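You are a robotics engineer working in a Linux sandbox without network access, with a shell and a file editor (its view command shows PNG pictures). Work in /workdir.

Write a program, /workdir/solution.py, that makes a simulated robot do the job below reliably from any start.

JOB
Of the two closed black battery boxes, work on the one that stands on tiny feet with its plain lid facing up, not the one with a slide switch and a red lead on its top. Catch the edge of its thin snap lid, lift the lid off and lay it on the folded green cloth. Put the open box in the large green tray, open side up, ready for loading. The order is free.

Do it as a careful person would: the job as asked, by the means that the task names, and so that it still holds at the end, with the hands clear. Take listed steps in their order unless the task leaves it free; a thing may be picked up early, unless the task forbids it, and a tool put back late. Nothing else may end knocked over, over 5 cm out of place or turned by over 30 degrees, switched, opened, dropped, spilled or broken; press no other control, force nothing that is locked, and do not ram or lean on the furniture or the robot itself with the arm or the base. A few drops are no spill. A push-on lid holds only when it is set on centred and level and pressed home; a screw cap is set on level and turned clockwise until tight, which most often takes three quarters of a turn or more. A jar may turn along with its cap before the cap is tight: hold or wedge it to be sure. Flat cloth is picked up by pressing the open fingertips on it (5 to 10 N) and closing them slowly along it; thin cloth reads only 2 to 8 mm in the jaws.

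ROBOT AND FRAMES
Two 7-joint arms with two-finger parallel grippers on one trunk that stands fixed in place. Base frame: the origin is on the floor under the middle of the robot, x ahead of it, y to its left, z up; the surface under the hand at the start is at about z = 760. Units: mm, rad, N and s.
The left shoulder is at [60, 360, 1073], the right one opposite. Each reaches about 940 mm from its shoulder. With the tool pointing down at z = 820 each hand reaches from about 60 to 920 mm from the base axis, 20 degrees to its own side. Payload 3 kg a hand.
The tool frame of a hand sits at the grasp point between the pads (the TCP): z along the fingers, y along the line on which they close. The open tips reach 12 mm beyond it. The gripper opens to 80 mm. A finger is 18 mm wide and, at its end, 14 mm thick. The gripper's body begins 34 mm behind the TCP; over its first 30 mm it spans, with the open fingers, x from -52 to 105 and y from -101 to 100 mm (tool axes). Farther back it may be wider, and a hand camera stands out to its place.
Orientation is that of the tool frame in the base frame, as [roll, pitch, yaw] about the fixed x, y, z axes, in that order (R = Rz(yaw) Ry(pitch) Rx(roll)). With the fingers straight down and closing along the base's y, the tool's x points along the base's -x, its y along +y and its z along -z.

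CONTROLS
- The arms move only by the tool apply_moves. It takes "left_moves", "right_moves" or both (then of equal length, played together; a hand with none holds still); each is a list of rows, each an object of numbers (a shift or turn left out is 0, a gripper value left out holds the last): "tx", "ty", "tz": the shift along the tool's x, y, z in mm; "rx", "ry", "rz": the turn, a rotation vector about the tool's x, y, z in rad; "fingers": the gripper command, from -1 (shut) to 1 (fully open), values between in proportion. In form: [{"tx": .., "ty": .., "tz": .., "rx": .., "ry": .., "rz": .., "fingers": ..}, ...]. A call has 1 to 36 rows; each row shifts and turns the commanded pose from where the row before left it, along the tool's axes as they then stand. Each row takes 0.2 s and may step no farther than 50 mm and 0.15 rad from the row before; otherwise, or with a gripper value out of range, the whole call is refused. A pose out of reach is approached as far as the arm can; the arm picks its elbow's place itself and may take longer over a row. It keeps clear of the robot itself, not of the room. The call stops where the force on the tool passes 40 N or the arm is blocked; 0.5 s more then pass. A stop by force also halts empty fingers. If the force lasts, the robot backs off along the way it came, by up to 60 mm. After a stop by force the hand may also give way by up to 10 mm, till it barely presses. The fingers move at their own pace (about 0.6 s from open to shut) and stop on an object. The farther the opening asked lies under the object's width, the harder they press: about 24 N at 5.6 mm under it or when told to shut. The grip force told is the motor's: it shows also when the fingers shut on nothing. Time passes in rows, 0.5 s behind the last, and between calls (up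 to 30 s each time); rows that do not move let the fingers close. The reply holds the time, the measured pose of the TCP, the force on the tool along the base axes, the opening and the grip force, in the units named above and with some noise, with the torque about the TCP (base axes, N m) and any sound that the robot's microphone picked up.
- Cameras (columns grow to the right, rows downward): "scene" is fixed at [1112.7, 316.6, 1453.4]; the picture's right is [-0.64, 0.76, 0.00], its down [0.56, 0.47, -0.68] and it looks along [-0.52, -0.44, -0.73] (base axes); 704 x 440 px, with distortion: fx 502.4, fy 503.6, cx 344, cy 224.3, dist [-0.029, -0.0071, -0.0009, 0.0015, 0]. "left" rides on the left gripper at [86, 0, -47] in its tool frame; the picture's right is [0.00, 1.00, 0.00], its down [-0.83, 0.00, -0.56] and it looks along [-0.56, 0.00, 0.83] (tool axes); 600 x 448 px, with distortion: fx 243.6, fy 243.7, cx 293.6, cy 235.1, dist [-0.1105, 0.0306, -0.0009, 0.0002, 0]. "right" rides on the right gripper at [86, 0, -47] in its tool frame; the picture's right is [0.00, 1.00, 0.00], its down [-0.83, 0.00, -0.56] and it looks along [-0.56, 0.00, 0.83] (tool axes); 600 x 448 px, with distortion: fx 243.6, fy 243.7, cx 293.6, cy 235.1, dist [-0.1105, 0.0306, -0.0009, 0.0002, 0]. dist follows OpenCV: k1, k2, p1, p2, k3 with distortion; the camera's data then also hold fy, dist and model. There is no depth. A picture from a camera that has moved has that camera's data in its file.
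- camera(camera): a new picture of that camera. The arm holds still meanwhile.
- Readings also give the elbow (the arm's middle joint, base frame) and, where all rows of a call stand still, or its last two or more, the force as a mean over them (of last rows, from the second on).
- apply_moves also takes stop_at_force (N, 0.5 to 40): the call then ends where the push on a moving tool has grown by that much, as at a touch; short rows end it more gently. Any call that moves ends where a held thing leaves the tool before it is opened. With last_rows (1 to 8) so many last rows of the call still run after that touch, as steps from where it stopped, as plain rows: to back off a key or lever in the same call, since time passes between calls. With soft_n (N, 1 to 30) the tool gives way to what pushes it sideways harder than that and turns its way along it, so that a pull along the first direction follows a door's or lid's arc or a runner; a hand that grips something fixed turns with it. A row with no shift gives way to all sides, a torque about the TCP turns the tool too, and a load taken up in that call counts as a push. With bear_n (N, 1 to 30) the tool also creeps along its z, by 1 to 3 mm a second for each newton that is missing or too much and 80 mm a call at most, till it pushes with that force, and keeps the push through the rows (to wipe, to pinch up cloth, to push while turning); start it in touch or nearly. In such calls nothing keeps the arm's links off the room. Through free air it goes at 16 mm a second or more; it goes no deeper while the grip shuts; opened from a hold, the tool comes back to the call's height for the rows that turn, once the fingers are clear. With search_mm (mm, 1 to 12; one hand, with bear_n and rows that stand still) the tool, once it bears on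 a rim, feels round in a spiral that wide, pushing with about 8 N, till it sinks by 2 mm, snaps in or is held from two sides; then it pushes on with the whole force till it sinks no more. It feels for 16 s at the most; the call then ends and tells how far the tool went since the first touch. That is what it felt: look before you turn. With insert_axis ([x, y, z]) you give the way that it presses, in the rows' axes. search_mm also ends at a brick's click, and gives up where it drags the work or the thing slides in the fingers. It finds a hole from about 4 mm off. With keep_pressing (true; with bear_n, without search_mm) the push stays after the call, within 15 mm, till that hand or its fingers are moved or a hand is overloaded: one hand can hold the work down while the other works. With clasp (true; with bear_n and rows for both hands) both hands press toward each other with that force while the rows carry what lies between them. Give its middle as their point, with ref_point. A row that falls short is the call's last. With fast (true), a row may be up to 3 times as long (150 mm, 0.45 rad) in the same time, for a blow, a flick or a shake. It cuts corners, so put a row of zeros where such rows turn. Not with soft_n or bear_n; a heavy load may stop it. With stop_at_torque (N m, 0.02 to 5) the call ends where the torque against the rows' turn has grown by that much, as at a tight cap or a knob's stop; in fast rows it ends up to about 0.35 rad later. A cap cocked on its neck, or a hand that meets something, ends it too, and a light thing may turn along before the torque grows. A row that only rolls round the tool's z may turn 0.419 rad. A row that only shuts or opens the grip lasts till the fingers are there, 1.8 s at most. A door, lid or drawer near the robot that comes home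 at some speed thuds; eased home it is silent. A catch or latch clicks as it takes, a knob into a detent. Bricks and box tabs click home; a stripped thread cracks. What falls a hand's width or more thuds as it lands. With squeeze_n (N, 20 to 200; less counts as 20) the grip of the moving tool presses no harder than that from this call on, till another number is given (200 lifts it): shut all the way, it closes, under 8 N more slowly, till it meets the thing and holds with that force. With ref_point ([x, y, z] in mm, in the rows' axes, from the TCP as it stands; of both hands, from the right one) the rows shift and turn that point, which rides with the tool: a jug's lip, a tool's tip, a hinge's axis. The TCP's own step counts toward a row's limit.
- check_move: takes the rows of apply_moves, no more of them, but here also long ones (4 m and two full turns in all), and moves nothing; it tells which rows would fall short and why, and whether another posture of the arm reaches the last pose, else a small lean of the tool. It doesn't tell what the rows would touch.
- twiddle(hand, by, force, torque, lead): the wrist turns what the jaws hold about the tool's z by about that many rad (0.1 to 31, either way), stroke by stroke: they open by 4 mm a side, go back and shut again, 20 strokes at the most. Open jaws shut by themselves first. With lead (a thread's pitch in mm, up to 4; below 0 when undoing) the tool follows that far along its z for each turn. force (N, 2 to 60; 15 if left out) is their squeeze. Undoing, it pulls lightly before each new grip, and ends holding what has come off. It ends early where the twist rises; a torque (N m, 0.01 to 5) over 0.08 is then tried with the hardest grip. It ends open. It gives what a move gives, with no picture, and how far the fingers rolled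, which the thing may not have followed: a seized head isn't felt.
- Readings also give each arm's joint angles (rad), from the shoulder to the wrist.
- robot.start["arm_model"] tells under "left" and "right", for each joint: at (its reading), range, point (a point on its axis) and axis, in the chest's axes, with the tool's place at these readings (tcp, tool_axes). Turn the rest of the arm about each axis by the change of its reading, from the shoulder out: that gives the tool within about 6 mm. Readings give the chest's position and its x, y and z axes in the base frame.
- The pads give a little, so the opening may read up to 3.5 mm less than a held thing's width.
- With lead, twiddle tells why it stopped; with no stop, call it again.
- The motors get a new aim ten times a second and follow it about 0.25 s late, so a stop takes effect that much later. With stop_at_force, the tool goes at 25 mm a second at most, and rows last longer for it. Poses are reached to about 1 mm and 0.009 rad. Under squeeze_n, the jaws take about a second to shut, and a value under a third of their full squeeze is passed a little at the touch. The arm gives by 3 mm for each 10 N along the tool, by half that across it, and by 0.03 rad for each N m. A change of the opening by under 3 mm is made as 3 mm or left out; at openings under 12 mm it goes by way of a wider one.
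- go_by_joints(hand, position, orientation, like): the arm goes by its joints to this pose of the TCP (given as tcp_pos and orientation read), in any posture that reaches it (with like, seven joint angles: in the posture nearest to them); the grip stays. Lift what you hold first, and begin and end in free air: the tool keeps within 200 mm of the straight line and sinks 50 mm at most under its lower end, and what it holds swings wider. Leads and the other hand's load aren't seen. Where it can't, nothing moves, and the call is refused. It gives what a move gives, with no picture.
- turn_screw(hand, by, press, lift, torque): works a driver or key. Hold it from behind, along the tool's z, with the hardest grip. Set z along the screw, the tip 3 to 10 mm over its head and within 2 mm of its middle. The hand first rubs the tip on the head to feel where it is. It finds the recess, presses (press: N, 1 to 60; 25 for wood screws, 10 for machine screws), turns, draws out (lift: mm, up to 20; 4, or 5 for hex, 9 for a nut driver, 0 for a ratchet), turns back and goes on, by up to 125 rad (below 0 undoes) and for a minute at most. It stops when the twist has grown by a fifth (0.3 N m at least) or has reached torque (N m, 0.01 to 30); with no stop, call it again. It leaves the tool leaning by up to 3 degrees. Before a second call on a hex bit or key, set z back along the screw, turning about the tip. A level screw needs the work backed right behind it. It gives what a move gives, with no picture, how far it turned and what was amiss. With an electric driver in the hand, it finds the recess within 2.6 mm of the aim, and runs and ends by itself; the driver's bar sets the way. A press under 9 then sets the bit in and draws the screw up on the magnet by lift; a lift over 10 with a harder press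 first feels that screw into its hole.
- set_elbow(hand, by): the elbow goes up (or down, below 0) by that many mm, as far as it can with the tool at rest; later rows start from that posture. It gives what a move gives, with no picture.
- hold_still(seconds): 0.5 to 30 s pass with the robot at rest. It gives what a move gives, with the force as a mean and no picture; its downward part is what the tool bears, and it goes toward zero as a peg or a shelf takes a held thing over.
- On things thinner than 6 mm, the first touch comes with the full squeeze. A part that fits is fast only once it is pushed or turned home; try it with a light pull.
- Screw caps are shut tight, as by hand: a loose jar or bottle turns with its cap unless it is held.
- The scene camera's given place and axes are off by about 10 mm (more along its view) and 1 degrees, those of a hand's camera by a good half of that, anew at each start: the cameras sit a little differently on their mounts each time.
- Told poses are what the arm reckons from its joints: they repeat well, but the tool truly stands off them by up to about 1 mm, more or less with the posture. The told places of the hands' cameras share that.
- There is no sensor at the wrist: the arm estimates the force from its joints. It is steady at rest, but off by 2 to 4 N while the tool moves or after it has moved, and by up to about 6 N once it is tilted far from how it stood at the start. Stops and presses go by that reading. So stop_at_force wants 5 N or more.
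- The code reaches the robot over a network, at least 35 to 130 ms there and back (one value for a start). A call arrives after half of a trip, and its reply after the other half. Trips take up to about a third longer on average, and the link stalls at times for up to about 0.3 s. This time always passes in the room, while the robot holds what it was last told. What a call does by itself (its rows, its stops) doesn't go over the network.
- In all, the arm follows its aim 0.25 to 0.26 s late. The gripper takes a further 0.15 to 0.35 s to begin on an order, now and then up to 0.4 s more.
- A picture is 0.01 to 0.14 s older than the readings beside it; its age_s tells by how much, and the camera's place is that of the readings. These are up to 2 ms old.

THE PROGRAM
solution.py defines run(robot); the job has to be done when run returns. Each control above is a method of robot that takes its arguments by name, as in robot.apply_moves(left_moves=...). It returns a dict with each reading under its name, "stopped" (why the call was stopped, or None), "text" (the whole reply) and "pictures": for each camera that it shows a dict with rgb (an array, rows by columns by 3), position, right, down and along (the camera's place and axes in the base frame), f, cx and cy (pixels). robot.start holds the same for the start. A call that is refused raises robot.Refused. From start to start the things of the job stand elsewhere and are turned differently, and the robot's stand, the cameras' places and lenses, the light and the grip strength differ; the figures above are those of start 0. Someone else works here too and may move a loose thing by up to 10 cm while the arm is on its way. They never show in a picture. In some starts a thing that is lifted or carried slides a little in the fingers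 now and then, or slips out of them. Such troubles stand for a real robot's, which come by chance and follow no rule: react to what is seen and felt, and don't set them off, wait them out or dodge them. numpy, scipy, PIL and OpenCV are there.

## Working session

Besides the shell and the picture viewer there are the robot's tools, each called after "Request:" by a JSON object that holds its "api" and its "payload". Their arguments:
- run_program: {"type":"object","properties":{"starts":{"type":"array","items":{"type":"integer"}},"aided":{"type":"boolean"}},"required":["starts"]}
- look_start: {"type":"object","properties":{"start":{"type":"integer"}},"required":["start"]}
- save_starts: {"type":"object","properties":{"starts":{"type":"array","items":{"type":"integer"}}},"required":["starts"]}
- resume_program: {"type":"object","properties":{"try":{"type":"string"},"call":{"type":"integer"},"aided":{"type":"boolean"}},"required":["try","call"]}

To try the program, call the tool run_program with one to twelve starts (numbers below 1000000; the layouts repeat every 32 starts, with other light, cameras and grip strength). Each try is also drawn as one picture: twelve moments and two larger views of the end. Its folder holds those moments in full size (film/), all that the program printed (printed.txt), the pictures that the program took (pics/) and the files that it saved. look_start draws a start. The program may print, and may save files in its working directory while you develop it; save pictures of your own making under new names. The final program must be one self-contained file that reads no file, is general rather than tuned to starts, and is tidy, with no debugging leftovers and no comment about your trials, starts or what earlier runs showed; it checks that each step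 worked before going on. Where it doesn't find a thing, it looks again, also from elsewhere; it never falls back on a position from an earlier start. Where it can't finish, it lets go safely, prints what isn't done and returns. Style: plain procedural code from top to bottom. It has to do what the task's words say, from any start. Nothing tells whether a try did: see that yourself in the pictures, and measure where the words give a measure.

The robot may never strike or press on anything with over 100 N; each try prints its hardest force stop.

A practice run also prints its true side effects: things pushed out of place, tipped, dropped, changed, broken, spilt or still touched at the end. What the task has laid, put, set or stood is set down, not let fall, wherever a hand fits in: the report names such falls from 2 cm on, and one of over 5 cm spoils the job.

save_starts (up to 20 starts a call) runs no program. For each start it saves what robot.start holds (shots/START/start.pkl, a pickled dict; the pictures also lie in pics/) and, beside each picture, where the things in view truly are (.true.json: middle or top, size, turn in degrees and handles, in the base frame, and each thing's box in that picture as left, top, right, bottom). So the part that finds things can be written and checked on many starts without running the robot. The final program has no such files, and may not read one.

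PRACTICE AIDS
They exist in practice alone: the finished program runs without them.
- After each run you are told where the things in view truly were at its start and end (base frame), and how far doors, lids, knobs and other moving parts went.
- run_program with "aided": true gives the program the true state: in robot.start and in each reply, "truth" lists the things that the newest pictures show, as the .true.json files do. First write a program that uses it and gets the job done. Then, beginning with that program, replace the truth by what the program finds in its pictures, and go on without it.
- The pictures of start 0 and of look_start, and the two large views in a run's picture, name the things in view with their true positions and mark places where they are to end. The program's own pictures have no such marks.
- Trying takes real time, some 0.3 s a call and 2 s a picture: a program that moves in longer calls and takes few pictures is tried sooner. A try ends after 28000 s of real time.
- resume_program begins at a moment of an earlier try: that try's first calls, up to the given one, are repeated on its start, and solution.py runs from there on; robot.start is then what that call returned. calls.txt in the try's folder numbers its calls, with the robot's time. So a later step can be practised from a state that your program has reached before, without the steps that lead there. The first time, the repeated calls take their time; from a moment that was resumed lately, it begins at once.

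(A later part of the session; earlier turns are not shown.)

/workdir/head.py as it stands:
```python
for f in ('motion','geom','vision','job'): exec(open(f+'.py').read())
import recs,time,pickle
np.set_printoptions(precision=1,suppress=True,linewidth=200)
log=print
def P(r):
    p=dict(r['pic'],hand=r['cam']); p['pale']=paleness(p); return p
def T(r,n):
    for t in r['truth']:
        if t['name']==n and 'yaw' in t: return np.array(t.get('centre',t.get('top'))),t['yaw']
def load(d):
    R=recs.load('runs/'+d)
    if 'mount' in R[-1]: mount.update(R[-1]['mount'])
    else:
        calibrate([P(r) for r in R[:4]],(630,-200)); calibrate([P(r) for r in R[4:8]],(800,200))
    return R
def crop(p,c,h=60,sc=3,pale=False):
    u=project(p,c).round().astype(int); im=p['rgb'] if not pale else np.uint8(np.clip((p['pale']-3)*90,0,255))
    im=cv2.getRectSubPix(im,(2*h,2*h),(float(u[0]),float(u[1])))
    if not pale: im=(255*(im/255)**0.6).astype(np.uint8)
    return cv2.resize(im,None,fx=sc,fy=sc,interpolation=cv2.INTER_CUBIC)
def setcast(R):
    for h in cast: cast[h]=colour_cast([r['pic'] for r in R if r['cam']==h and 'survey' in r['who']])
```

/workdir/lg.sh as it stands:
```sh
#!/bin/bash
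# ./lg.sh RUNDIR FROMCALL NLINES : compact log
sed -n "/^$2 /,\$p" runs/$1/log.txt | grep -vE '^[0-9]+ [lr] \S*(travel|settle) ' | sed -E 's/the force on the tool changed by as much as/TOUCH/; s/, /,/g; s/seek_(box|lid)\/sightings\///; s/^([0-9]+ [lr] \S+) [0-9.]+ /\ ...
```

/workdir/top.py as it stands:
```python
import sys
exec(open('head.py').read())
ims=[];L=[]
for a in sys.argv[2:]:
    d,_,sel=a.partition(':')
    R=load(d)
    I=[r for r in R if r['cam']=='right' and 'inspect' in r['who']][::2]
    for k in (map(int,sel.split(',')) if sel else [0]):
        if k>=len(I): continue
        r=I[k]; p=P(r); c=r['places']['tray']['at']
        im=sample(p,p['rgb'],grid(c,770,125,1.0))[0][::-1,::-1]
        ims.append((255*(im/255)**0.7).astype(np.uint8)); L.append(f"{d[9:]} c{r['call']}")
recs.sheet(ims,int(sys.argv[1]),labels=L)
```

```bash
cd /workdir && ./lg.sh 058_start20 73 400 | grep -v 'view\|inspect/\|rise\|rest' | grep -v '^[0-9]* r inspect' | cut -c1-135 | awk '!/^ thing/ || (k++%4<2)' | head -75; python3 top.py 5 058_start20:1,2,4,6,8,10,12,13,14,15,17,19,21,23,25
```

```text
73 r lay_lid/carry [645.7,-269.6,830.9] [3.136,0.0,3.059] [0.1,0.7,0.3] g 0.0 28.3 the held thing left the tool; the commanded 
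74 r lay_lid/set_down/let_go/fingers [645.7,-269.8,831.0] [3.136,0.0,3.059] [-0.3,1.0,-0.3] g 10.0 0.1 
 thing plain [ 648.5 -244.4 760.7] [175.9 -3.3 5.5] 0.91 0.06 0.047 0.2
 thing hollow [ 652.4 -211.9 776.8] [174.9 -2.2 0.2] 0.79 0.11 0.285 0.32
 thing hollow [ 652.7 -211.2 778.6] [176.9 -2.9 3.9] 0.63 0.1 0.241 0.51
 thing hollow [ 632.6 -227. 769.8] [ 84.2 -13.7 0.7] 0.62 0.07 0.146 0.74
 plan -15.7 [ 624.3 -243.4 763.7] -3 32
 draw [ 646.7 -236.8 762.5] 280 75 15.456166400200857
89 r pick_lid/draw_clear/come_down_on/lower [648.6,-235.9,790.1] [3.042,0.007,-2.971] [-0.2,-1.8,1.6] g 2.0 0.0 TOUCH 
90 r pick_lid/draw_clear/come_down_on/lower [648.6,-236.1,789.4] [3.042,0.007,-2.971] [-0.1,-0.2,0.7] g 2.0 0.1 TOUCH 
91 r pick_lid/draw_clear/come_down_on/lower [648.5,-236.7,776.5] [3.044,0.007,-2.97] [-1.1,0.5,1.0] g 2.0 0.1 TOUCH 
92 r pick_lid/draw_clear [644.5,-216.4,779.8] [3.047,0.009,-2.974] [0.2,-3.7,4.0] g 77.5 0.1 
 plan -27.6 [ 652.5 -253.4 762. ] 176 32
 draw [ 651.4 -245.5 762. ] 278 75 1.2164650139794162
107 r pick_lid/draw_clear/come_down_on/lower [651.0,-244.8,782.8] [3.048,0.0,-3.0] [-0.8,-0.1,1.6] g 3.8 0.0 
108 r pick_lid/draw_clear/come_down_on/lower [652.1,-245.1,776.8] [3.048,0.0,-3.0] [-1.2,-1.1,1.4] g 3.8 0.4 TOUCH 
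109 r pick_lid/draw_clear [646.4,-210.1,780.0] [3.049,0.007,-3.0] [-1.4,-3.0,4.8] g 78.2 0.5 
 thing plain [ 652.2 -254.4 762.1] [176.3 -1.6 1.1] 1.0 0.04 0.052 0.09
 thing plain [ 652.3 -254.2 762.5] [-3.5 2.2 -1. ] 0.94 0.04 0.054 0.11
 plan -26.9 [ 652.3 -254.2 762.5] 176 32
 draw [ 651.2 -246.3 762.5] 278 75 0.45719763454957274
124 r pick_lid/draw_clear/come_down_on/lower [652.0,-246.0,784.2] [3.041,0.002,-3.004] [-1.6,0.1,1.0] g 2.0 0.1 
125 r pick_lid/draw_clear/come_down_on/lower [652.9,-246.0,776.9] [3.042,0.002,-3.004] [0.2,0.0,1.1] g 2.0 0.0 TOUCH 
126 r pick_lid/draw_clear [647.2,-209.7,779.7] [3.054,0.003,-3.008] [-1.0,-3.3,3.9] g 78.2 1.3 
 plan -27.9 [ 652. -255.4 761.6] 176 32
 draw [ 650.9 -247.4 761.6] 278 75 2.375144505490482
141 r pick_lid/draw_clear/come_down_on/lower [650.7,-247.5,783.2] [3.043,0.003,-2.998] [0.4,-0.4,0.3] g 2.0 0.1 
142 r pick_lid/draw_clear/come_down_on/lower [651.2,-247.5,776.9] [3.043,0.003,-2.998] [-1.5,-0.5,0.8] g 2.0 0.0 TOUCH 
143 r pick_lid/draw_clear/come_down_on/lower [651.0,-247.8,776.7] [3.044,0.003,-2.999] [-0.9,0.4,2.5] g 2.0 0.0 TOUCH 
144 r pick_lid/draw_clear [646.6,-214.4,779.8] [3.051,0.0,-3.002] [-1.0,-3.4,3.6] g 77.8 0.3 
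 thing plain [ 652.6 -259.8 762.1] [176.7 -1.8 0.8] 1.0 0.04 0.052 0.07
 thing hollow [ 730.6 -209.5 770.8] [143.7 16.8 43.1] 0.62 0.04 0.16 0.49
 plan -27.3 [ 652.8 -259.5 762.2] 177 32
 draw [ 651.6 -251.6 762.2] 278 75 1.113860963356018
159 r pick_lid/draw_clear/come_down_on/lower [651.6,-250.8,784.1] [3.04,0.002,-3.004] [-0.6,-0.7,0.1] g 2.5 0.1 
160 r pick_lid/draw_clear/come_down_on/lower [652.1,-250.9,777.0] [3.042,0.002,-3.004] [-0.8,-0.3,1.3] g 2.5 0.0 TOUCH 
161 r pick_lid/draw_clear [647.1,-215.4,780.0] [3.048,0.0,-3.0] [-0.5,-2.5,3.5] g 78.0 0.1 
 thing hollow [ 727.8 -207.6 767.7] [145. 0.5 -13.1] 0.61 0.08 0.216 1.49
 thing plain [ 653. -261.3 762.2] [-2.2 2.2 -1.3] 0.95 0.04 0.05 0.12
 plan -27.3 [ 653. -261.3 762.2] 178 32
 draw [ 651.6 -253.4 762.2] 280 75 1.2887859039796439
176 r pick_lid/draw_clear/come_down_on/lower [651.2,-253.5,783.8] [3.042,0.004,-2.961] [-0.5,-0.4,-0.1] g 3.8 0.1 
177 r pick_lid/draw_clear/come_down_on/lower [651.1,-253.7,777.0] [3.044,0.004,-2.962] [-1.5,-0.1,-0.4] g 3.8 0.1 TOUCH 
178 r pick_lid/draw_clear [645.3,-218.3,779.8] [3.055,0.008,-2.967] [-1.1,-3.3,5.3] g 78.0 0.6 
 draw [ 709.8 -173.9 784.4] 280 37.45065423238117 35.0
187 r move_box/grip_box/draw_clear/come_down_on/lower [710.2,-173.1,807.1] [3.04,0.003,-2.965] [0.2,-0.6,0.5] g 2.2 0.0 
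188 r move_box/grip_box/draw_clear/come_down_on/lower [710.9,-173.1,790.4] [3.042,0.003,-2.965] [-0.3,-0.8,-0.4] g 2.2 0.0 TOUCH 
189 r move_box/grip_box/draw_clear [714.4,-190.1,791.7] [3.046,0.005,-2.964] [-1.0,2.7,3.9] g 40.5 0.0 
 thing underside [ 713.1 -222.4 775. ] [84.7 1.9 -1.6] 1.0 0.04 0.061 0.48
 thing plain [ 655.9 -270.5 763. ] [-1.5 -2.1 -0.4] 0.99 0.05 0.046 0.1
198 r move_box/grip_box/hover (box[714,-223,771],175,180) (lid[657,-271,763],-92,0)
 hover [ 712.7 -222.9 775. ] [84.9 1.9 -1.6] 0.88
199 r move_box/grip_box [714.0,-203.4,806.1] [-3.138,0.005,-1.656] [-1.5,-1.0,-0.9] g 40.8 0.1 
200 r move_box/grip_box [714.9,-202.9,776.0] [3.136,0.0,-1.665] [-0.6,0.1,0.3] g 40.8 0.0 
201 r move_box/grip_box/fingers [714.9,-202.9,775.9] [3.136,0.0,-1.665] [-0.6,0.3,0.2] g 32.8 36.2 
202 r move_box/hoist (box[714,-223,771],175,180) (lid[657,-271,763],-92,0)
203 r move_box/hoist [714.2,-202.8,821.7] [3.142,0.031,-1.665] [0.1,-0.2,-1.0] g 32.8 35.8 
204 r move_box/hoist (box[713,-223,816],175,178) (lid[657,-271,763],-92,0)
 width 109 115
205 r move_box/hoist [714.9,-202.7,930.5] [3.142,0.031,-1.667] [-0.7,0.3,-1.2] g 32.8 36.6 
206 r move_box/hoist (box[713,-223,925],175,178) (lid[657,-271,763],-92,0)
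 width 109 114
208 r move_box/turn_over/<genexpr> [619.0,-10.8,979.9] [3.142,0.004,-3.136] [1.6,-1.0,-1.5] g 32.8 36.1 
209 r move_box/turn_over/<genexpr> [620.9,-10.8,979.9] [1.567,0.0,3.106] [-2.0,1.0,-2.7] g 32.8 35.8 
210 l move_box/turn_over/<genexpr> [590.7,210.2,980.1] [3.138,-0.001,0.002] [0.5,-1.3,-0.1] g 53.8 0.1 
211 l move_box/turn_over/<genexpr> [590.4,210.5,980.6] [1.576,-0.004,0.435] [-1.0,-0.5,-1.0] g 53.8 0.0 
212 l move_box/turn_over/<genexpr> [590.8,117.4,982.6] [1.588,0.002,0.428] [-1.8,-1.0,0.6] g 53.8 0.0 
213 l move_box/turn_over [589.5,11.3,979.8] [1.574,0.002,0.433] [-0.2,0.7,0.8] g 53.8 0.1 
214 l move_box/turn_over/fingers [589.4,10.7,980.1] [1.573,0.0,0.433] [0.5,-1.3,4.2] g 32.0 36.2 
215 r move_box/turn_over/fingers [621.2,-10.7,980.5] [1.571,0.002,3.108] [-1.4,-0.4,-3.3] g 53.8 0.1 
216 r move_box/turn_over [620.4,-210.9,979.8] [1.571,0.0,3.108] [-2.7,1.1,-2.0] g 53.8 0.0 
217 r move_box/turn_over [620.6,-211.1,979.3] [3.14,-0.005,3.138] [0.0,1.2,-0.5] g 53.8 0.1 
219 l move_box/turn_over [589.7,11.3,981.3] [-3.141,0.0,0.007] [1.5,-1.7,0.8] g 32.0 36.0 
220 l move_box/turn_over [589.8,10.1,979.2] [3.14,-0.44,-0.007] [0.6,-1.5,-0.1] g 32.0 36.1 
221 l move_box/stand_in_tray/carry [723.2,-186.8,930.1] [-3.138,-0.431,-0.089] [-0.2,-2.1,-1.1] g 32.0 36.1 
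```

View /workdir/pics/a.png

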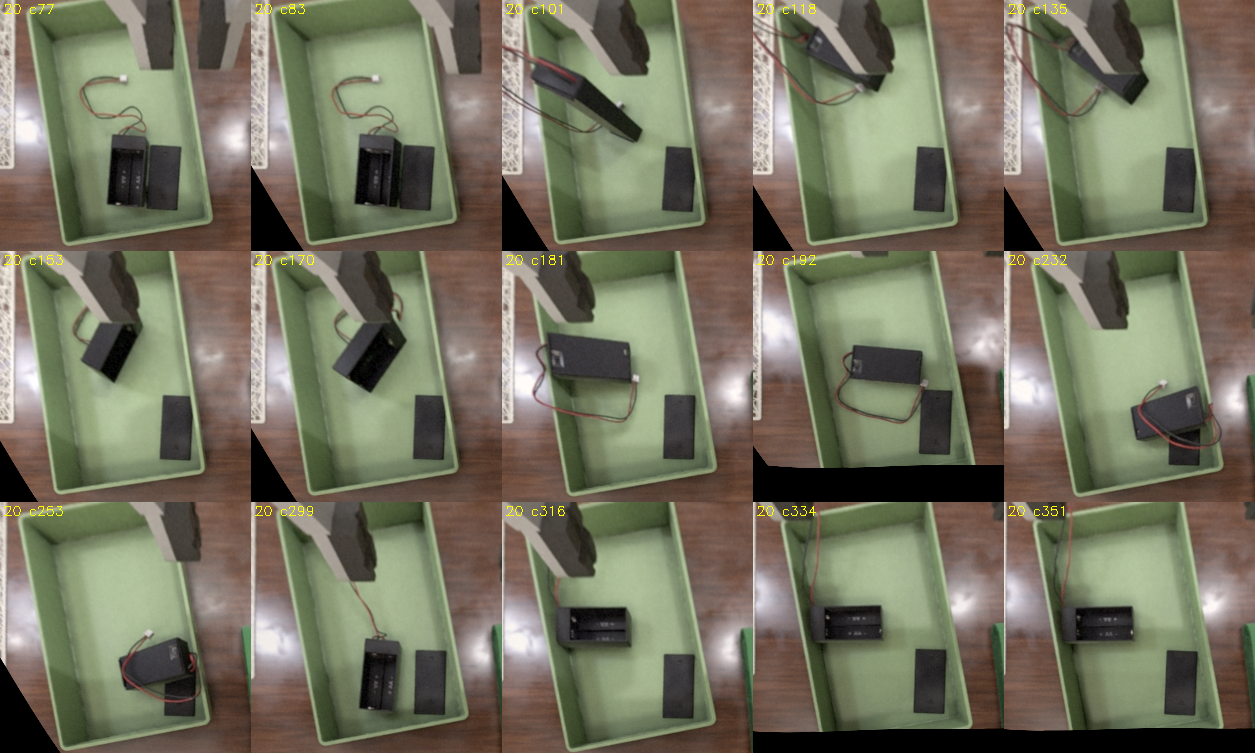

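```bash
cd /workdir && ./lg.sh 058_start20 221 400 | grep -v 'view\|inspect/\|rise\|rest' | cut -c1-135 | head -22; ./lg.sh 058_start20 288 400 | grep -v 'view\|inspect/\|rise\|rest' | grep -v lower| cut -c1-135 | head -34
```

```text
221 l move_box/stand_in_tray/carry [723.2,-186.8,930.1] [-3.138,-0.431,-0.089] [-0.2,-2.1,-1.1] g 32.0 36.1 
222 l move_box/stand_in_tray/carry (box[735,-187,914],-95,5) (lid[657,-271,763],-92,0)
223 l move_box/stand_in_tray [723.8,-186.5,835.8] [3.136,-0.434,-0.086] [1.6,-2.6,0.4] g 32.0 36.1 
224 l move_box/stand_in_tray [650.8,-222.4,801.4] [-3.14,-0.442,-0.087] [1.0,-0.5,-0.7] g 32.0 36.2 
225 l move_box/set_down/lower [650.7,-222.2,789.8] [-3.14,-0.442,-0.087] [0.6,-1.9,0.2] g 32.0 35.9 
226 l move_box/set_down/lower [651.0,-222.8,789.0] [-3.14,-0.449,-0.085] [1.7,-2.9,0.9] g 32.0 36.0 TOUCH 
227 l move_box/set_down/lower [651.4,-223.0,789.2] [-3.136,-0.442,-0.087] [0.8,-1.5,1.0] g 32.0 35.7 TOUCH 
228 l move_box/set_down/let_go/fingers [650.3,-222.7,789.3] [-3.136,-0.442,-0.087] [-1.4,-1.7,-0.6] g 42.0 0.1 
232 r inspect (box[666,-256,780],10,163) (lid[654,-272,763],-91,0)
236 r seek_box/sightings (box[666,-256,780],10,163) (lid[654,-272,763],-91,0)
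238 r inspect (box[666,-256,780],10,163) (lid[654,-272,763],-91,0)
 thing underside [ 665. -256.5 783.6] [101.1 10.1 -4.1] 0.82 0.67 0.091 0.54
244 r move_box/grip_box/hover (box[666,-256,780],10,163) (lid[654,-272,763],-91,0)
 hover [ 665.1 -255.6 783.6] [100.8 10.1 -4.1] 0.66
245 r move_box/grip_box [669.3,-276.3,815.1] [-3.141,0.0,1.756] [-0.1,-0.4,-0.4] g 43.8 0.1 
246 r move_box/grip_box [670.5,-277.0,785.1] [-3.141,0.0,1.756] [-1.2,-0.2,0.0] g 43.8 0.1 
247 r move_box/grip_box/fingers [670.4,-277.0,785.0] [-3.141,0.0,1.756] [-1.2,-0.3,0.0] g 32.8 35.9 
248 r move_box/hoist (box[667,-254,779],11,166) (lid[654,-272,763],-91,0)
249 r move_box/hoist [670.4,-277.4,821.4] [3.138,-0.175,1.76] [-0.7,0.3,-2.5] g 21.5 0.1 the held thing left the tool; the commanded 
250 r move_box/set_down/let_go/fingers [670.3,-277.4,821.8] [3.136,-0.175,1.76] [0.2,0.7,-1.0] g 32.0 0.2 
253 r inspect (box[669,-254,779],12,165) (lid[654,-272,763],-91,0)
257 r seek_box/sightings (box[669,-254,779],12,165) (lid[654,-272,763],-91,0)
288 l move_box/stand_in_tray/carry [724.3,-184.8,931.2] [3.14,-0.438,-0.085] [-0.8,-3.0,0.4] g 32.0 36.0 
289 l move_box/stand_in_tray/carry (box[733,-185,913],-95,5) (lid[654,-272,763],-91,0)
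290 l move_box/stand_in_tray [724.8,-184.5,835.6] [3.14,-0.438,-0.085] [0.3,-1.2,1.9] g 32.0 35.7 
291 l move_box/stand_in_tray [648.4,-224.6,801.9] [-3.135,-0.435,-0.09] [0.1,-1.8,-0.2] g 32.0 36.2 
295 l move_box/set_down/let_go/fingers [648.6,-224.4,788.8] [-3.14,-0.434,-0.087] [0.5,-1.6,0.1] g 42.0 0.0 
299 r inspect (box[657,-225,771],-95,0) (lid[654,-273,763],-91,0)
 thing plain [ 653.6 -272.4 762.1] [-1.9 2. -0.9] 1.0 0.04 0.041 0.14
 thing hollow [ 657.3 -224.4 777.4] [174.4 -1.6 0.3] 0.91 0.13 0.296 0.3
305 r inspect (box[657,-225,771],-95,0) (lid[654,-273,763],-91,0)
 thing plain [ 653.5 -272.4 762.6] [-1.5 2.4 -1.4] 1.0 0.04 0.041 0.13
 thing hollow [ 657.4 -224.9 776.6] [174.9 -2.3 -6.8] 0.83 0.11 0.271 0.43
 plan -27.0 [ 653.5 -272.4 762.6] 179 32
 draw [ 661.4 -271. 762.6] 190 75 0
313 r pick_lid/draw_clear [698.2,-264.3,779.5] [3.053,-0.002,1.742] [-3.1,-0.7,4.3] g 78.5 0.4 
316 r inspect (box[709,-190,771],0,0) (lid[653,-272,763],-91,0)
 thing plain [ 652.7 -272.3 762.6] [-1.8 2.3 -1.1] 1.0 0.04 0.047 0.09
 thing hollow [ 709.2 -189.2 778. ] [89.8 0.4 3.3] 0.75 0.15 0.31 0.73
322 r inspect (box[709,-190,771],0,0) (lid[653,-272,763],-91,0)
 thing plain [ 652.9 -272.2 762. ] [-1.4 1.7 -1.4] 0.96 0.03 0.051 0.1
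 thing hollow [ 709.3 -188.5 777.9] [89.6 1. 2.9] 0.77 0.14 0.33 0.58
 plan -27.5 [ 652.9 -272.2 762. ] 179 32
 draw [ 660.7 -270.6 762. ] 192 75 0
331 r pick_lid/draw_clear [696.6,-262.4,779.8] [3.047,-0.004,1.778] [-3.6,-0.3,2.4] g 78.5 1.1 
334 r inspect (box[710,-190,771],1,0) (lid[652,-272,763],-92,0)
 thing plain [ 651.8 -271.6 762.9] [-1.4 -1.4 -0.1] 0.96 0.05 0.053 0.12
 thing hollow [ 708.6 -188.8 780. ] [91.9 -2.1 3.4] 0.88 0.11 0.259 0.53
340 r inspect (box[710,-190,771],1,0) (lid[652,-272,763],-92,0)
 thing plain [ 651.7 -272. 762.4] [-2.1 2.4 -1.5] 0.95 0.03 0.049 0.1
 thing hollow [ 709.1 -188.4 778.3] [90.7 1.2 3. ] 0.75 0.13 0.319 0.64
 plan -27.2 [ 651.7 -272. 762.4] 178 32
 draw [ 659.6 -270.7 762.4] 190 75 0
348 r pick_lid/draw_clear [696.5,-263.6,780.1] [3.046,-0.002,1.742] [-2.9,-0.1,4.5] g 78.0 0.5 
351 r inspect (box[709,-190,771],1,0) (lid[651,-272,763],-92,0)
 thing plain [ 650.2 -271.8 762.3] [178.1 1.5 0.2] 0.99 0.05 0.045 0.1
```

```bash
cd /workdir && wc -l motion.py geom.py vision.py job.py dbg.py && cat motion.py geom.py
```

```text
  115 motion.py
   87 geom.py
  140 vision.py
  629 job.py
   39 dbg.py
 1010 total
import cv2
import numpy as np
from scipy.optimize import least_squares
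from scipy.spatial.transform import Rotation

TABLE_Z = 760.5
RIM_Z = TABLE_Z + 28
CLEAR_Z = TABLE_Z + 75
LOW_Z = TABLE_Z + 61
LID_Z = TABLE_Z + 70
HOP_Z = TABLE_Z + 170
TIP = 12.0
ROUNDS = 24
BOX = np.array([68.0, 32.0, 19.0])
CORNERS = [[-1, -1], [-1, 1], [1, 1], [1, -1]]
GREEN_SIZE = {"tray": (216, 136, TABLE_Z + 26), "cloth": (140, 140, TABLE_Z + 18)}
SEAM_DEPTHS = (2.1, 1.9, 2.3, 1.6, 2.7, 3.1, 1.2, 2.0, 3.4, 0.8, 2.5, 2.9, 3.8)
LOOSE_DEPTHS = (1.3, 0.8)
FINGER_SHAPE = ((1, 0), (7, 0), (14, 0), (21, 0), (28, 15), (35, 27))
EDGE_GRIPS = [[[s, -1], [s, 1]] for s in np.linspace(-0.7, 0.7, 11)] + [[[-1, s], [1, s]] for s in (-0.5, 0, 0.5)]
FINGER_ROW = 310
WOOD_TINT = np.array([0.45, 0.0, -0.28])
CAMERA = np.array([86.0, 0.0, -47.0])
CAMERA_TILT = np.radians(34)
MOUNT_SPREAD = np.array([4, 4, 8, 0.01, 0.01, 0.01])
FREE_FIT = np.array([10, 10, 10, 0.2, 0.2, 0.2])
LEVEL_FIT = np.array([10, 10, 0.3, 0.2, 0.005, 0.005])
TOOL_DOWN = np.diag([-1.0, 1.0, -1.0])
LEAN = np.radians(-25)
PITCHES = (LEAN, np.radians(8))
SHOULDER = {"left": np.array([60.0, 360.0, 1073.0]), "right": np.array([60.0, -360.0, 1073.0])}
OTHER = {"left": "right", "right": "left"}
BOX_GRIP = {"left": (10.0, LEAN), "right": (20.0, 0.0)}
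MEETING = np.array([600.0, 0.0, 980.0])
YAW_MIDDLE = {"left": np.radians(-67), "right": np.radians(67)}
VIEW_TURN = {"left": (np.radians(-184), LEAN), "right": (0.0, np.radians(-10))}
REST = {"left": [540.0, 330.0, 1000.0], "right": [500.0, -500.0, 1000.0]}
SURVEY = {"right": [(600, -160, 255, -40, -10), (580, -200, 280, 30, -30), (630, -220, 265, 110, -15), (560, -380, 285, 0, -15)],
          "left": [(680, 170, 240, 0, -22), (720, 210, 250, -90, -20), (840, 170, 205, -180, -25), (790, 100, 240, -180, -28)]}
LOOKOUTS = [(780, 130), (650, -50), (620, -330), (620, 280), (800, -150), (450, 0), (850, 330), (700, -520)]

now = {}
mount = {}
cast = {"left": 0.0, "right": 0.0}
places = {}
done = {}


def wrap(angle, period=2 * np.pi):
    return (angle + period / 2) % period - period / 2


def heading(yaw):
    return np.array([np.cos(yaw), np.sin(yaw), 0.0])


def axes(yaw, pitch=0.0, roll=0.0):
    """Tool axes. The camera looks toward yaw; a negative pitch raises it over the fingers."""
    lean = Rotation.from_euler("YX", [-pitch, roll]).as_matrix()
    return Rotation.from_euler("z", yaw).as_matrix() @ TOOL_DOWN @ lean


def bearing(hand, point):
    return np.arctan2(point[1] - SHOULDER[hand][1], point[0] - SHOULDER[hand][0])


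def wrist_yaw(hand, point, yaw):
    """The same yaw, counted inside the range that the wrist can roll through."""
    middle = bearing(hand, point) + YAW_MIDDLE[hand]
    return middle + wrap(yaw - middle)


def tool(hand):
    """Measured place and (yaw, pitch, roll) of a hand."""
    place = np.array(now[hand + "_tcp_pos"], float)
    roll, pitch, yaw = now[hand + "_orientation"]
    return place, np.array([wrist_yaw(hand, place, yaw + np.pi), pitch, wrap(roll + np.pi)])


def note(reply):
    """Keeps the newest readings, and listens for the lid's catch."""
    now.update(reply)
    heard = "".join(line for line in reply["text"].splitlines() if line.startswith("heard"))
    if "pop" in heard or "snap" in heard:
        now["unsnapped"] = heard.rfind("pop") > heard.rfind("snap")


def play(robot, hand, rows, **options):
    """Plays rows on one hand and tells whether they ran to their end."""
    for first in range(0, len(rows), 36):
        note(robot.apply_moves(**{hand + "_moves": rows[first:first + 36]}, **options))
        if now["stopped"]:
            return False
    return True


def move(robot, hand, place, turn=None, gap=None, step=40.0, **options):
    """Goes in a straight line to a place and a turn (yaw, pitch, roll)."""
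    start, start_turn = tool(hand)
    place = np.asarray(place, float)
    turn = start_turn if turn is None else np.array([wrist_yaw(hand, place, turn[0]), *turn[1:], 0.0][:3])
    count = int(max(np.linalg.norm(place - start) / step, np.abs(turn - start_turn).sum() / 0.14)) + 1
    rows, before = [], axes(*start_turn)
    for i in range(1, count + 1):
        after = axes(*(start_turn + (turn - start_turn) * i / count))
        values = [*(before.T @ (place - start) / count), *Rotation.from_matrix(before.T @ after).as_rotvec()]
        rows.append(dict(zip(("tx", "ty", "tz", "rx", "ry", "rz"), map(float, values))))
        before = after
    if gap is not None:
        rows[0]["fingers"] = gap / 40.0 - 1.0
    return play(robot, hand, rows + [{}, {}], **options)


def fingers(robot, hand, gap, **options):
    play(robot, hand, [{"fingers": gap / 40.0 - 1.0}], **options)


def camera_pose(pic, fix=None):
    """Place and axes of the camera that took pic, with its mount's error taken out."""
    fix = mount.get(pic["hand"], np.zeros(6)) if fix is None else fix
    frame = np.column_stack([pic["right"], pic["down"], pic["along"]])
    return pic["position"] + frame @ fix[:3], frame @ Rotation.from_rotvec(fix[3:6]).as_matrix()


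def project(pic, points):
    """Pixels (column, row) of points in the base frame."""
    place, frame = camera_pose(pic)
    local = (np.asarray(points, float) - place) @ frame
    depth = np.maximum(local[..., 2], 1.0)
    x, y = local[..., 0] / depth, local[..., 1] / depth
    k1, k2, p1, p2, k3 = pic["dist"]
    r2 = np.minimum(x * x + y * y, 4.0)
    gain = 1 + r2 * (k1 + r2 * (k2 + r2 * k3))
    column = (x * gain + 2 * p1 * x * y + p2 * (r2 + 2 * x * x)) * pic["f"] + pic["cx"]
    row = (y * gain + 2 * p2 * x * y + p1 * (r2 + 2 * y * y)) * pic["fy"] + pic["cy"]
    return np.stack([column, row], -1)


def on_plane(pic, points, z, fix=None):
    """Where the rays that were aimed at points meet the level z, given the mount's error fix."""
    place, frame = camera_pose(pic)
    true_place, true_frame = camera_pose(pic, fix)
    rays = (points - place) @ frame @ true_frame.T
    return true_place + rays * ((z - true_place[2]) / rays[..., 2:])


def grid(centre, z, half, pitch):
    """Points of a level square about centre: rows run along x, columns along y."""
    ticks = np.arange(-half, half + pitch / 2, pitch)
    x, y = np.meshgrid(centre[0] + ticks, centre[1] + ticks, indexing="ij")
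    return np.dstack([x, y, np.full_like(x, z)])


def sample(pic, image, points):
    """Values of image at points, and which of them are in sight."""
    pixels = project(pic, points).astype(np.float32)
    column, row = pixels[..., 0], pixels[..., 1]
    seen = (column > 1) & (column < image.shape[1] - 2) & (row > 1) & (row < FINGER_ROW)
    return cv2.remap(image, column, row, cv2.INTER_LINEAR), seen


def table_matches(first, second, centre, reach):
    """Pairs of points at which two pictures show the same patch of the table top."""
    points, size = grid(centre, TABLE_Z, 260, 1.0), 14
    (a, seen_a), (b, seen_b) = (sample(p, np.log(p["rgb"].mean(2, dtype=np.float32) + 8), points) for p in (first, second))
    a, b = (cv2.GaussianBlur(v, (0, 0), 0.8) - cv2.GaussianBlur(v, (0, 0), 5) for v in (a, b))
    wide, pairs = size + reach, []
    for i in range(wide, len(points) - wide, 16):
        for j in range(wide, len(points) - wide, 16):
            patch, area = np.s_[i - size:i + size + 1, j - size:j + size + 1], np.s_[i - wide:i + wide + 1, j - wide:j + wide + 1]
            if not (seen_a[patch].all() and seen_b[area].all()):
                continue
            fit = cv2.matchTemplate(b[area], a[patch], cv2.TM_CCOEFF_NORMED)
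            u, v = np.unravel_index(fit.argmax(), fit.shape)
            if fit[u, v] < 0.65 or min(u, v) == 0 or max(u, v) == 2 * reach:
                continue
            peak = fit[u - 1:u + 2, v - 1:v + 2]
            slope = np.array([peak[2, 1] - peak[0, 1], peak[1, 2] - peak[1, 0]]) / 2
            twist = (peak[0, 0] + peak[2, 2] - peak[0, 2] - peak[2, 0]) / 4
            bend = -np.array([[peak[:, 1] @ [1, -2, 1], twist], [twist, peak[1] @ [1, -2, 1]]])
            if np.linalg.eigvalsh(bend)[0] > 0.03:
                shift = np.array([u, v]) - reach + np.linalg.solve(bend, slope)
                pairs.append([points[i, j], points[i, j] + [*shift, 0]])
    return np.array(pairs).reshape(-1, 2, 3)


def calibrate(pics, centre):
    """Finds the mount error that makes several views of the table agree; gives the count of agreeing patches."""
    hand = pics[0]["hand"]
    mount[hand] = np.zeros(6)
    for reach in (22, 6):
        sets = [(a, b, table_matches(a, b, centre, reach)) for i, a in enumerate(pics) for b in pics[:i]]

        def gaps(fix):
            return np.concatenate([on_plane(a, m[:, 0], TABLE_Z, fix) - on_plane(b, m[:, 1], TABLE_Z, fix) for a, b, m in sets])[:, :2]

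        fix = mount[hand]
        for scale in (12.0, 6.0, 3.0, 1.5, 0.7, 0.5, 0.5):
            weight = 1 / (1 + (gaps(fix) ** 2).sum(1, keepdims=True) / scale ** 2)
            fix = least_squares(lambda f: np.append(gaps(f) * weight, f / MOUNT_SPREAD), fix, x_scale=MOUNT_SPREAD).x
        mount[hand] = fix
    return int((np.hypot(*gaps(fix).T) < 1.0).sum())
```

```bash
cd /workdir && cat vision.py
```

```text
def ramp(value, low, high):
    return np.clip((value - low) / (high - low), 0, 1)


def channels(pic):
    """Logarithms of red, green and blue, with the camera's colour cast taken out."""
    return cv2.split(np.log(cv2.GaussianBlur(pic["rgb"].astype(np.float32), (0, 0), 0.7) + 4) - cast[pic["hand"]])


def colour_cast(pics):
    """How far the reddest fifth of the pictures, the table's wood, is off its usual colour."""
    pixels = np.log(np.float32([pic["rgb"][:FINGER_ROW] for pic in pics]) + 4).reshape(-1, 3)
    tints = pixels - pixels[:, 1:2]
    return np.float32(np.clip(np.median(tints[tints[:, 0] > np.percentile(tints[:, 0], 80)], 0) - WOOD_TINT, -0.2, 0.2))


def paleness(pic):
    """Low on black plastic, high on all that is lighter or more coloured."""
    red, green, blue = channels(pic)
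    return 2 * np.maximum(red, green) - blue


def greenness(pic, kind):
    """+1 where the picture has the green of the tray or the cloth, -1 where it has not, 0 on black."""
    red, green, blue = channels(pic)
    over_red, over_blue = green - red, green - blue
    pure = ramp(over_red - 0.7 * over_blue, 0.0, 0.06) * ramp(over_red, 0.25, 0.33)
    match = ramp(over_red, -0.03, 0.04) * ramp(over_red + over_blue, 0.2, 0.3) * (pure if kind == "cloth" else 1 - pure)
    black = ramp(over_red, -0.28, -0.2) * ramp(over_red + over_blue, 0.3, 0.2) * ramp(green, 4.3, 4.0)
    return (2 * match - 1) * (1 - black)


def turned(top, yaw):
    """A square top view, turned so that its rows run along yaw."""
    middle = (len(top) - 1) / 2
    return cv2.warpAffine(top, cv2.getRotationMatrix2D((middle, middle), -np.degrees(yaw), 1), top.shape)


def turned_place(centre, yaw, cell, count, pitch):
    along, across = (np.array(cell) - (count - 1) / 2) * pitch
    return (along * heading(yaw) + across * heading(yaw + np.pi / 2))[:2] + centre[:2]


def window(top, length, width, pitch):
    return cv2.blur(top, (2 * round(width / pitch / 2) + 1, 2 * round(length / pitch / 2) + 1), borderType=cv2.BORDER_CONSTANT)


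def find_green(pics, kind, near, half=330.0):
    """Best place for the tray or the cloth: middle, yaw and the share of its top that shows its green."""
    (length, width, z), pitch = GREEN_SIZE[kind], 3.0
    views = [sample(pic, greenness(pic, kind), grid(near, z, half, pitch)) for pic in pics]
    top = np.float32(sum(v * seen for v, seen in views) / np.maximum(sum(seen for _, seen in views), 1))
    best = {"share": -1.0}
    for yaw in np.radians(np.arange(0, 180, 2)):
        score = window(turned(top, yaw), length, width, pitch)
        if score.max() > best["share"]:
            cell = np.unravel_index(score.argmax(), score.shape)
            best = {"share": float(score.max()), "yaw": yaw, "at": turned_place(near, yaw, cell, len(top), pitch)}
    return best


def dark_rectangles(pic, near, z, half):
    """Poses (x, y, z, yaw, pitch, roll, width) of level, evenly dark rectangles of the box's size, the clearest first."""
    (length, width), pitch = BOX[:2], 1.5
    top, seen = sample(pic, paleness(pic), grid(near, z, half, pitch))
    found = []
    for yaw in np.radians(np.arange(0, 180, 5)):
        view, whole = turned(top, yaw), window(turned(np.float32(seen), yaw), length + 6, width + 6, pitch) > 0.99
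        inside = window(view, length - 8, width - 8, pitch)
        spread = np.sqrt(np.maximum(window(view * view, length - 8, width - 8, pitch) - inside ** 2, 0))
        flank, end = window(view, length - 8, 4, pitch), window(view, 4, width - 8, pitch)
        sides = [np.roll(strip, round(way * (reach / 2 + 4) / pitch), axis) - inside
                 for strip, reach, axis in ((flank, width, 1), (end, length, 0)) for way in (-1, 1)]
        score = (0.5 * np.min(sides, 0) + 0.5 * np.mean(sides, 0) - spread) * whole
        for cell in np.argwhere((score > 0.15) & (score == cv2.dilate(score, np.ones((15, 15))))):
            found.append((score[tuple(cell)], np.array([*turned_place(near, yaw, cell, len(top), pitch), z, yaw, 0, 0, width])))
    poses = []
    for _, pose in sorted(found, key=lambda item: -item[0]):
        if all(np.hypot(*(pose - other)[:2]) > 22 for other in poses):
            poses.append(pose)
    return poses[:6]


def face_axes(pose):
    return Rotation.from_euler("ZYX", pose[3:6]).as_matrix()


def face_points(pose, shares):
    """Points of a box's top face, given as shares (-1 to 1) of its half length and half width."""
    return pose[:3] + (np.asarray(shares) * [BOX[0], pose[6]] / 2) @ face_axes(pose)[:, :2].T


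def face_edges(pic, pose, reach):
    """Points on the face's border, the outward directions there, and the edges that the picture has along them."""
    flanks, ends = np.linspace(-0.85, 0.85, 22), np.linspace(-0.75, 0.75, 10)
    shares = np.array([[s, way] for way in (-1, 1) for s in flanks] + [[way, s] for way in (-1, 1) for s in ends])
    pixels = project(pic, face_points(pose, shares))
    along = project(pic, face_points(pose, shares + 0.05 * (np.abs(shares) < 1))) - pixels
    out = along[:, ::-1] * [1, -1] / np.linalg.norm(along, axis=1, keepdims=True)
    out *= np.sign((out * (pixels - pixels.mean(0))).sum(1, keepdims=True))
    steps = np.arange(-reach - 1, reach + 1.1, 0.5)
    rays = np.float32(pixels[:, None] + steps[:, None] * out[:, None])
    profile = cv2.remap(pic["pale"], rays[..., 0], rays[..., 1], cv2.INTER_LINEAR, borderMode=cv2.BORDER_REPLICATE)
    profile = np.minimum(profile, np.percentile(profile[:, 0], 70) + 0.75)
    rise = profile[:, 4:] - profile[:, :-4]
    pick = (rise * (1 - 0.3 * np.abs(steps[2:-2]) / reach)).argmax(1)
    seen = (pixels > 3).all(1) & (pixels < [pic["pale"].shape[1] - 3, FINGER_ROW]).all(1)
    clear = rise[np.arange(len(pick)), pick] > 0.2
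    return shares[seen], out[seen], (pixels + steps[2:-2][pick, None] * out)[seen], clear[seen]


def fit_face(pics, guess, spread):
    """Fits the top face of the box or the lid to the pictures. Gives its pose and the share of its border that is seen."""
    start, spread = np.append(guess, 0.5), np.append(spread, [0.1, 0.3])
    pose = start
    for reach in (12, 10, 8, 6, 4, 4):
        found = [face_edges(pic, pose, reach) for pic in pics]
        clear = np.concatenate([edges[3] for edges in found])
        if clear.sum() < 15:
            return guess, 0.0

        def offsets(p):
            return np.concatenate([((project(pic, face_points(p, shares)) - edge) * out).sum(1) - p[7]
                                   for pic, (shares, out, edge, _) in zip(pics, found)])

        for scale in (reach / 2, reach / 4):
            weight = clear / (1 + (offsets(pose) / scale) ** 2)
            pose = least_squares(lambda p: np.append(offsets(p) * weight, 2 * (p - start) / spread), pose, x_scale=spread).x
    return pose[:7], float(np.mean(clear & (np.abs(offsets(pose)) < 1.5)))


def face_marks(pic, pose):
    """How much the face shows of red, of any pattern and of a pale switch at one end; all are small on a plain lid."""
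    points = face_points(pose, np.dstack(np.meshgrid(np.linspace(-0.85, 0.85, 84), np.linspace(-0.75, 0.75, 35))))
    red, green, _ = (sample(pic, channel, points)[0] for channel in channels(pic))
    smooth = cv2.GaussianBlur(green, (0, 0), 1.2)
    switch = max(np.percentile(end[5:-5], 92) - np.median(end) for end in (smooth[:, :16], smooth[:, -16:]))
    return np.percentile(red - green, 98) - np.median(red - green), (smooth - cv2.GaussianBlur(green, (0, 0), 7)).std(), switch
```

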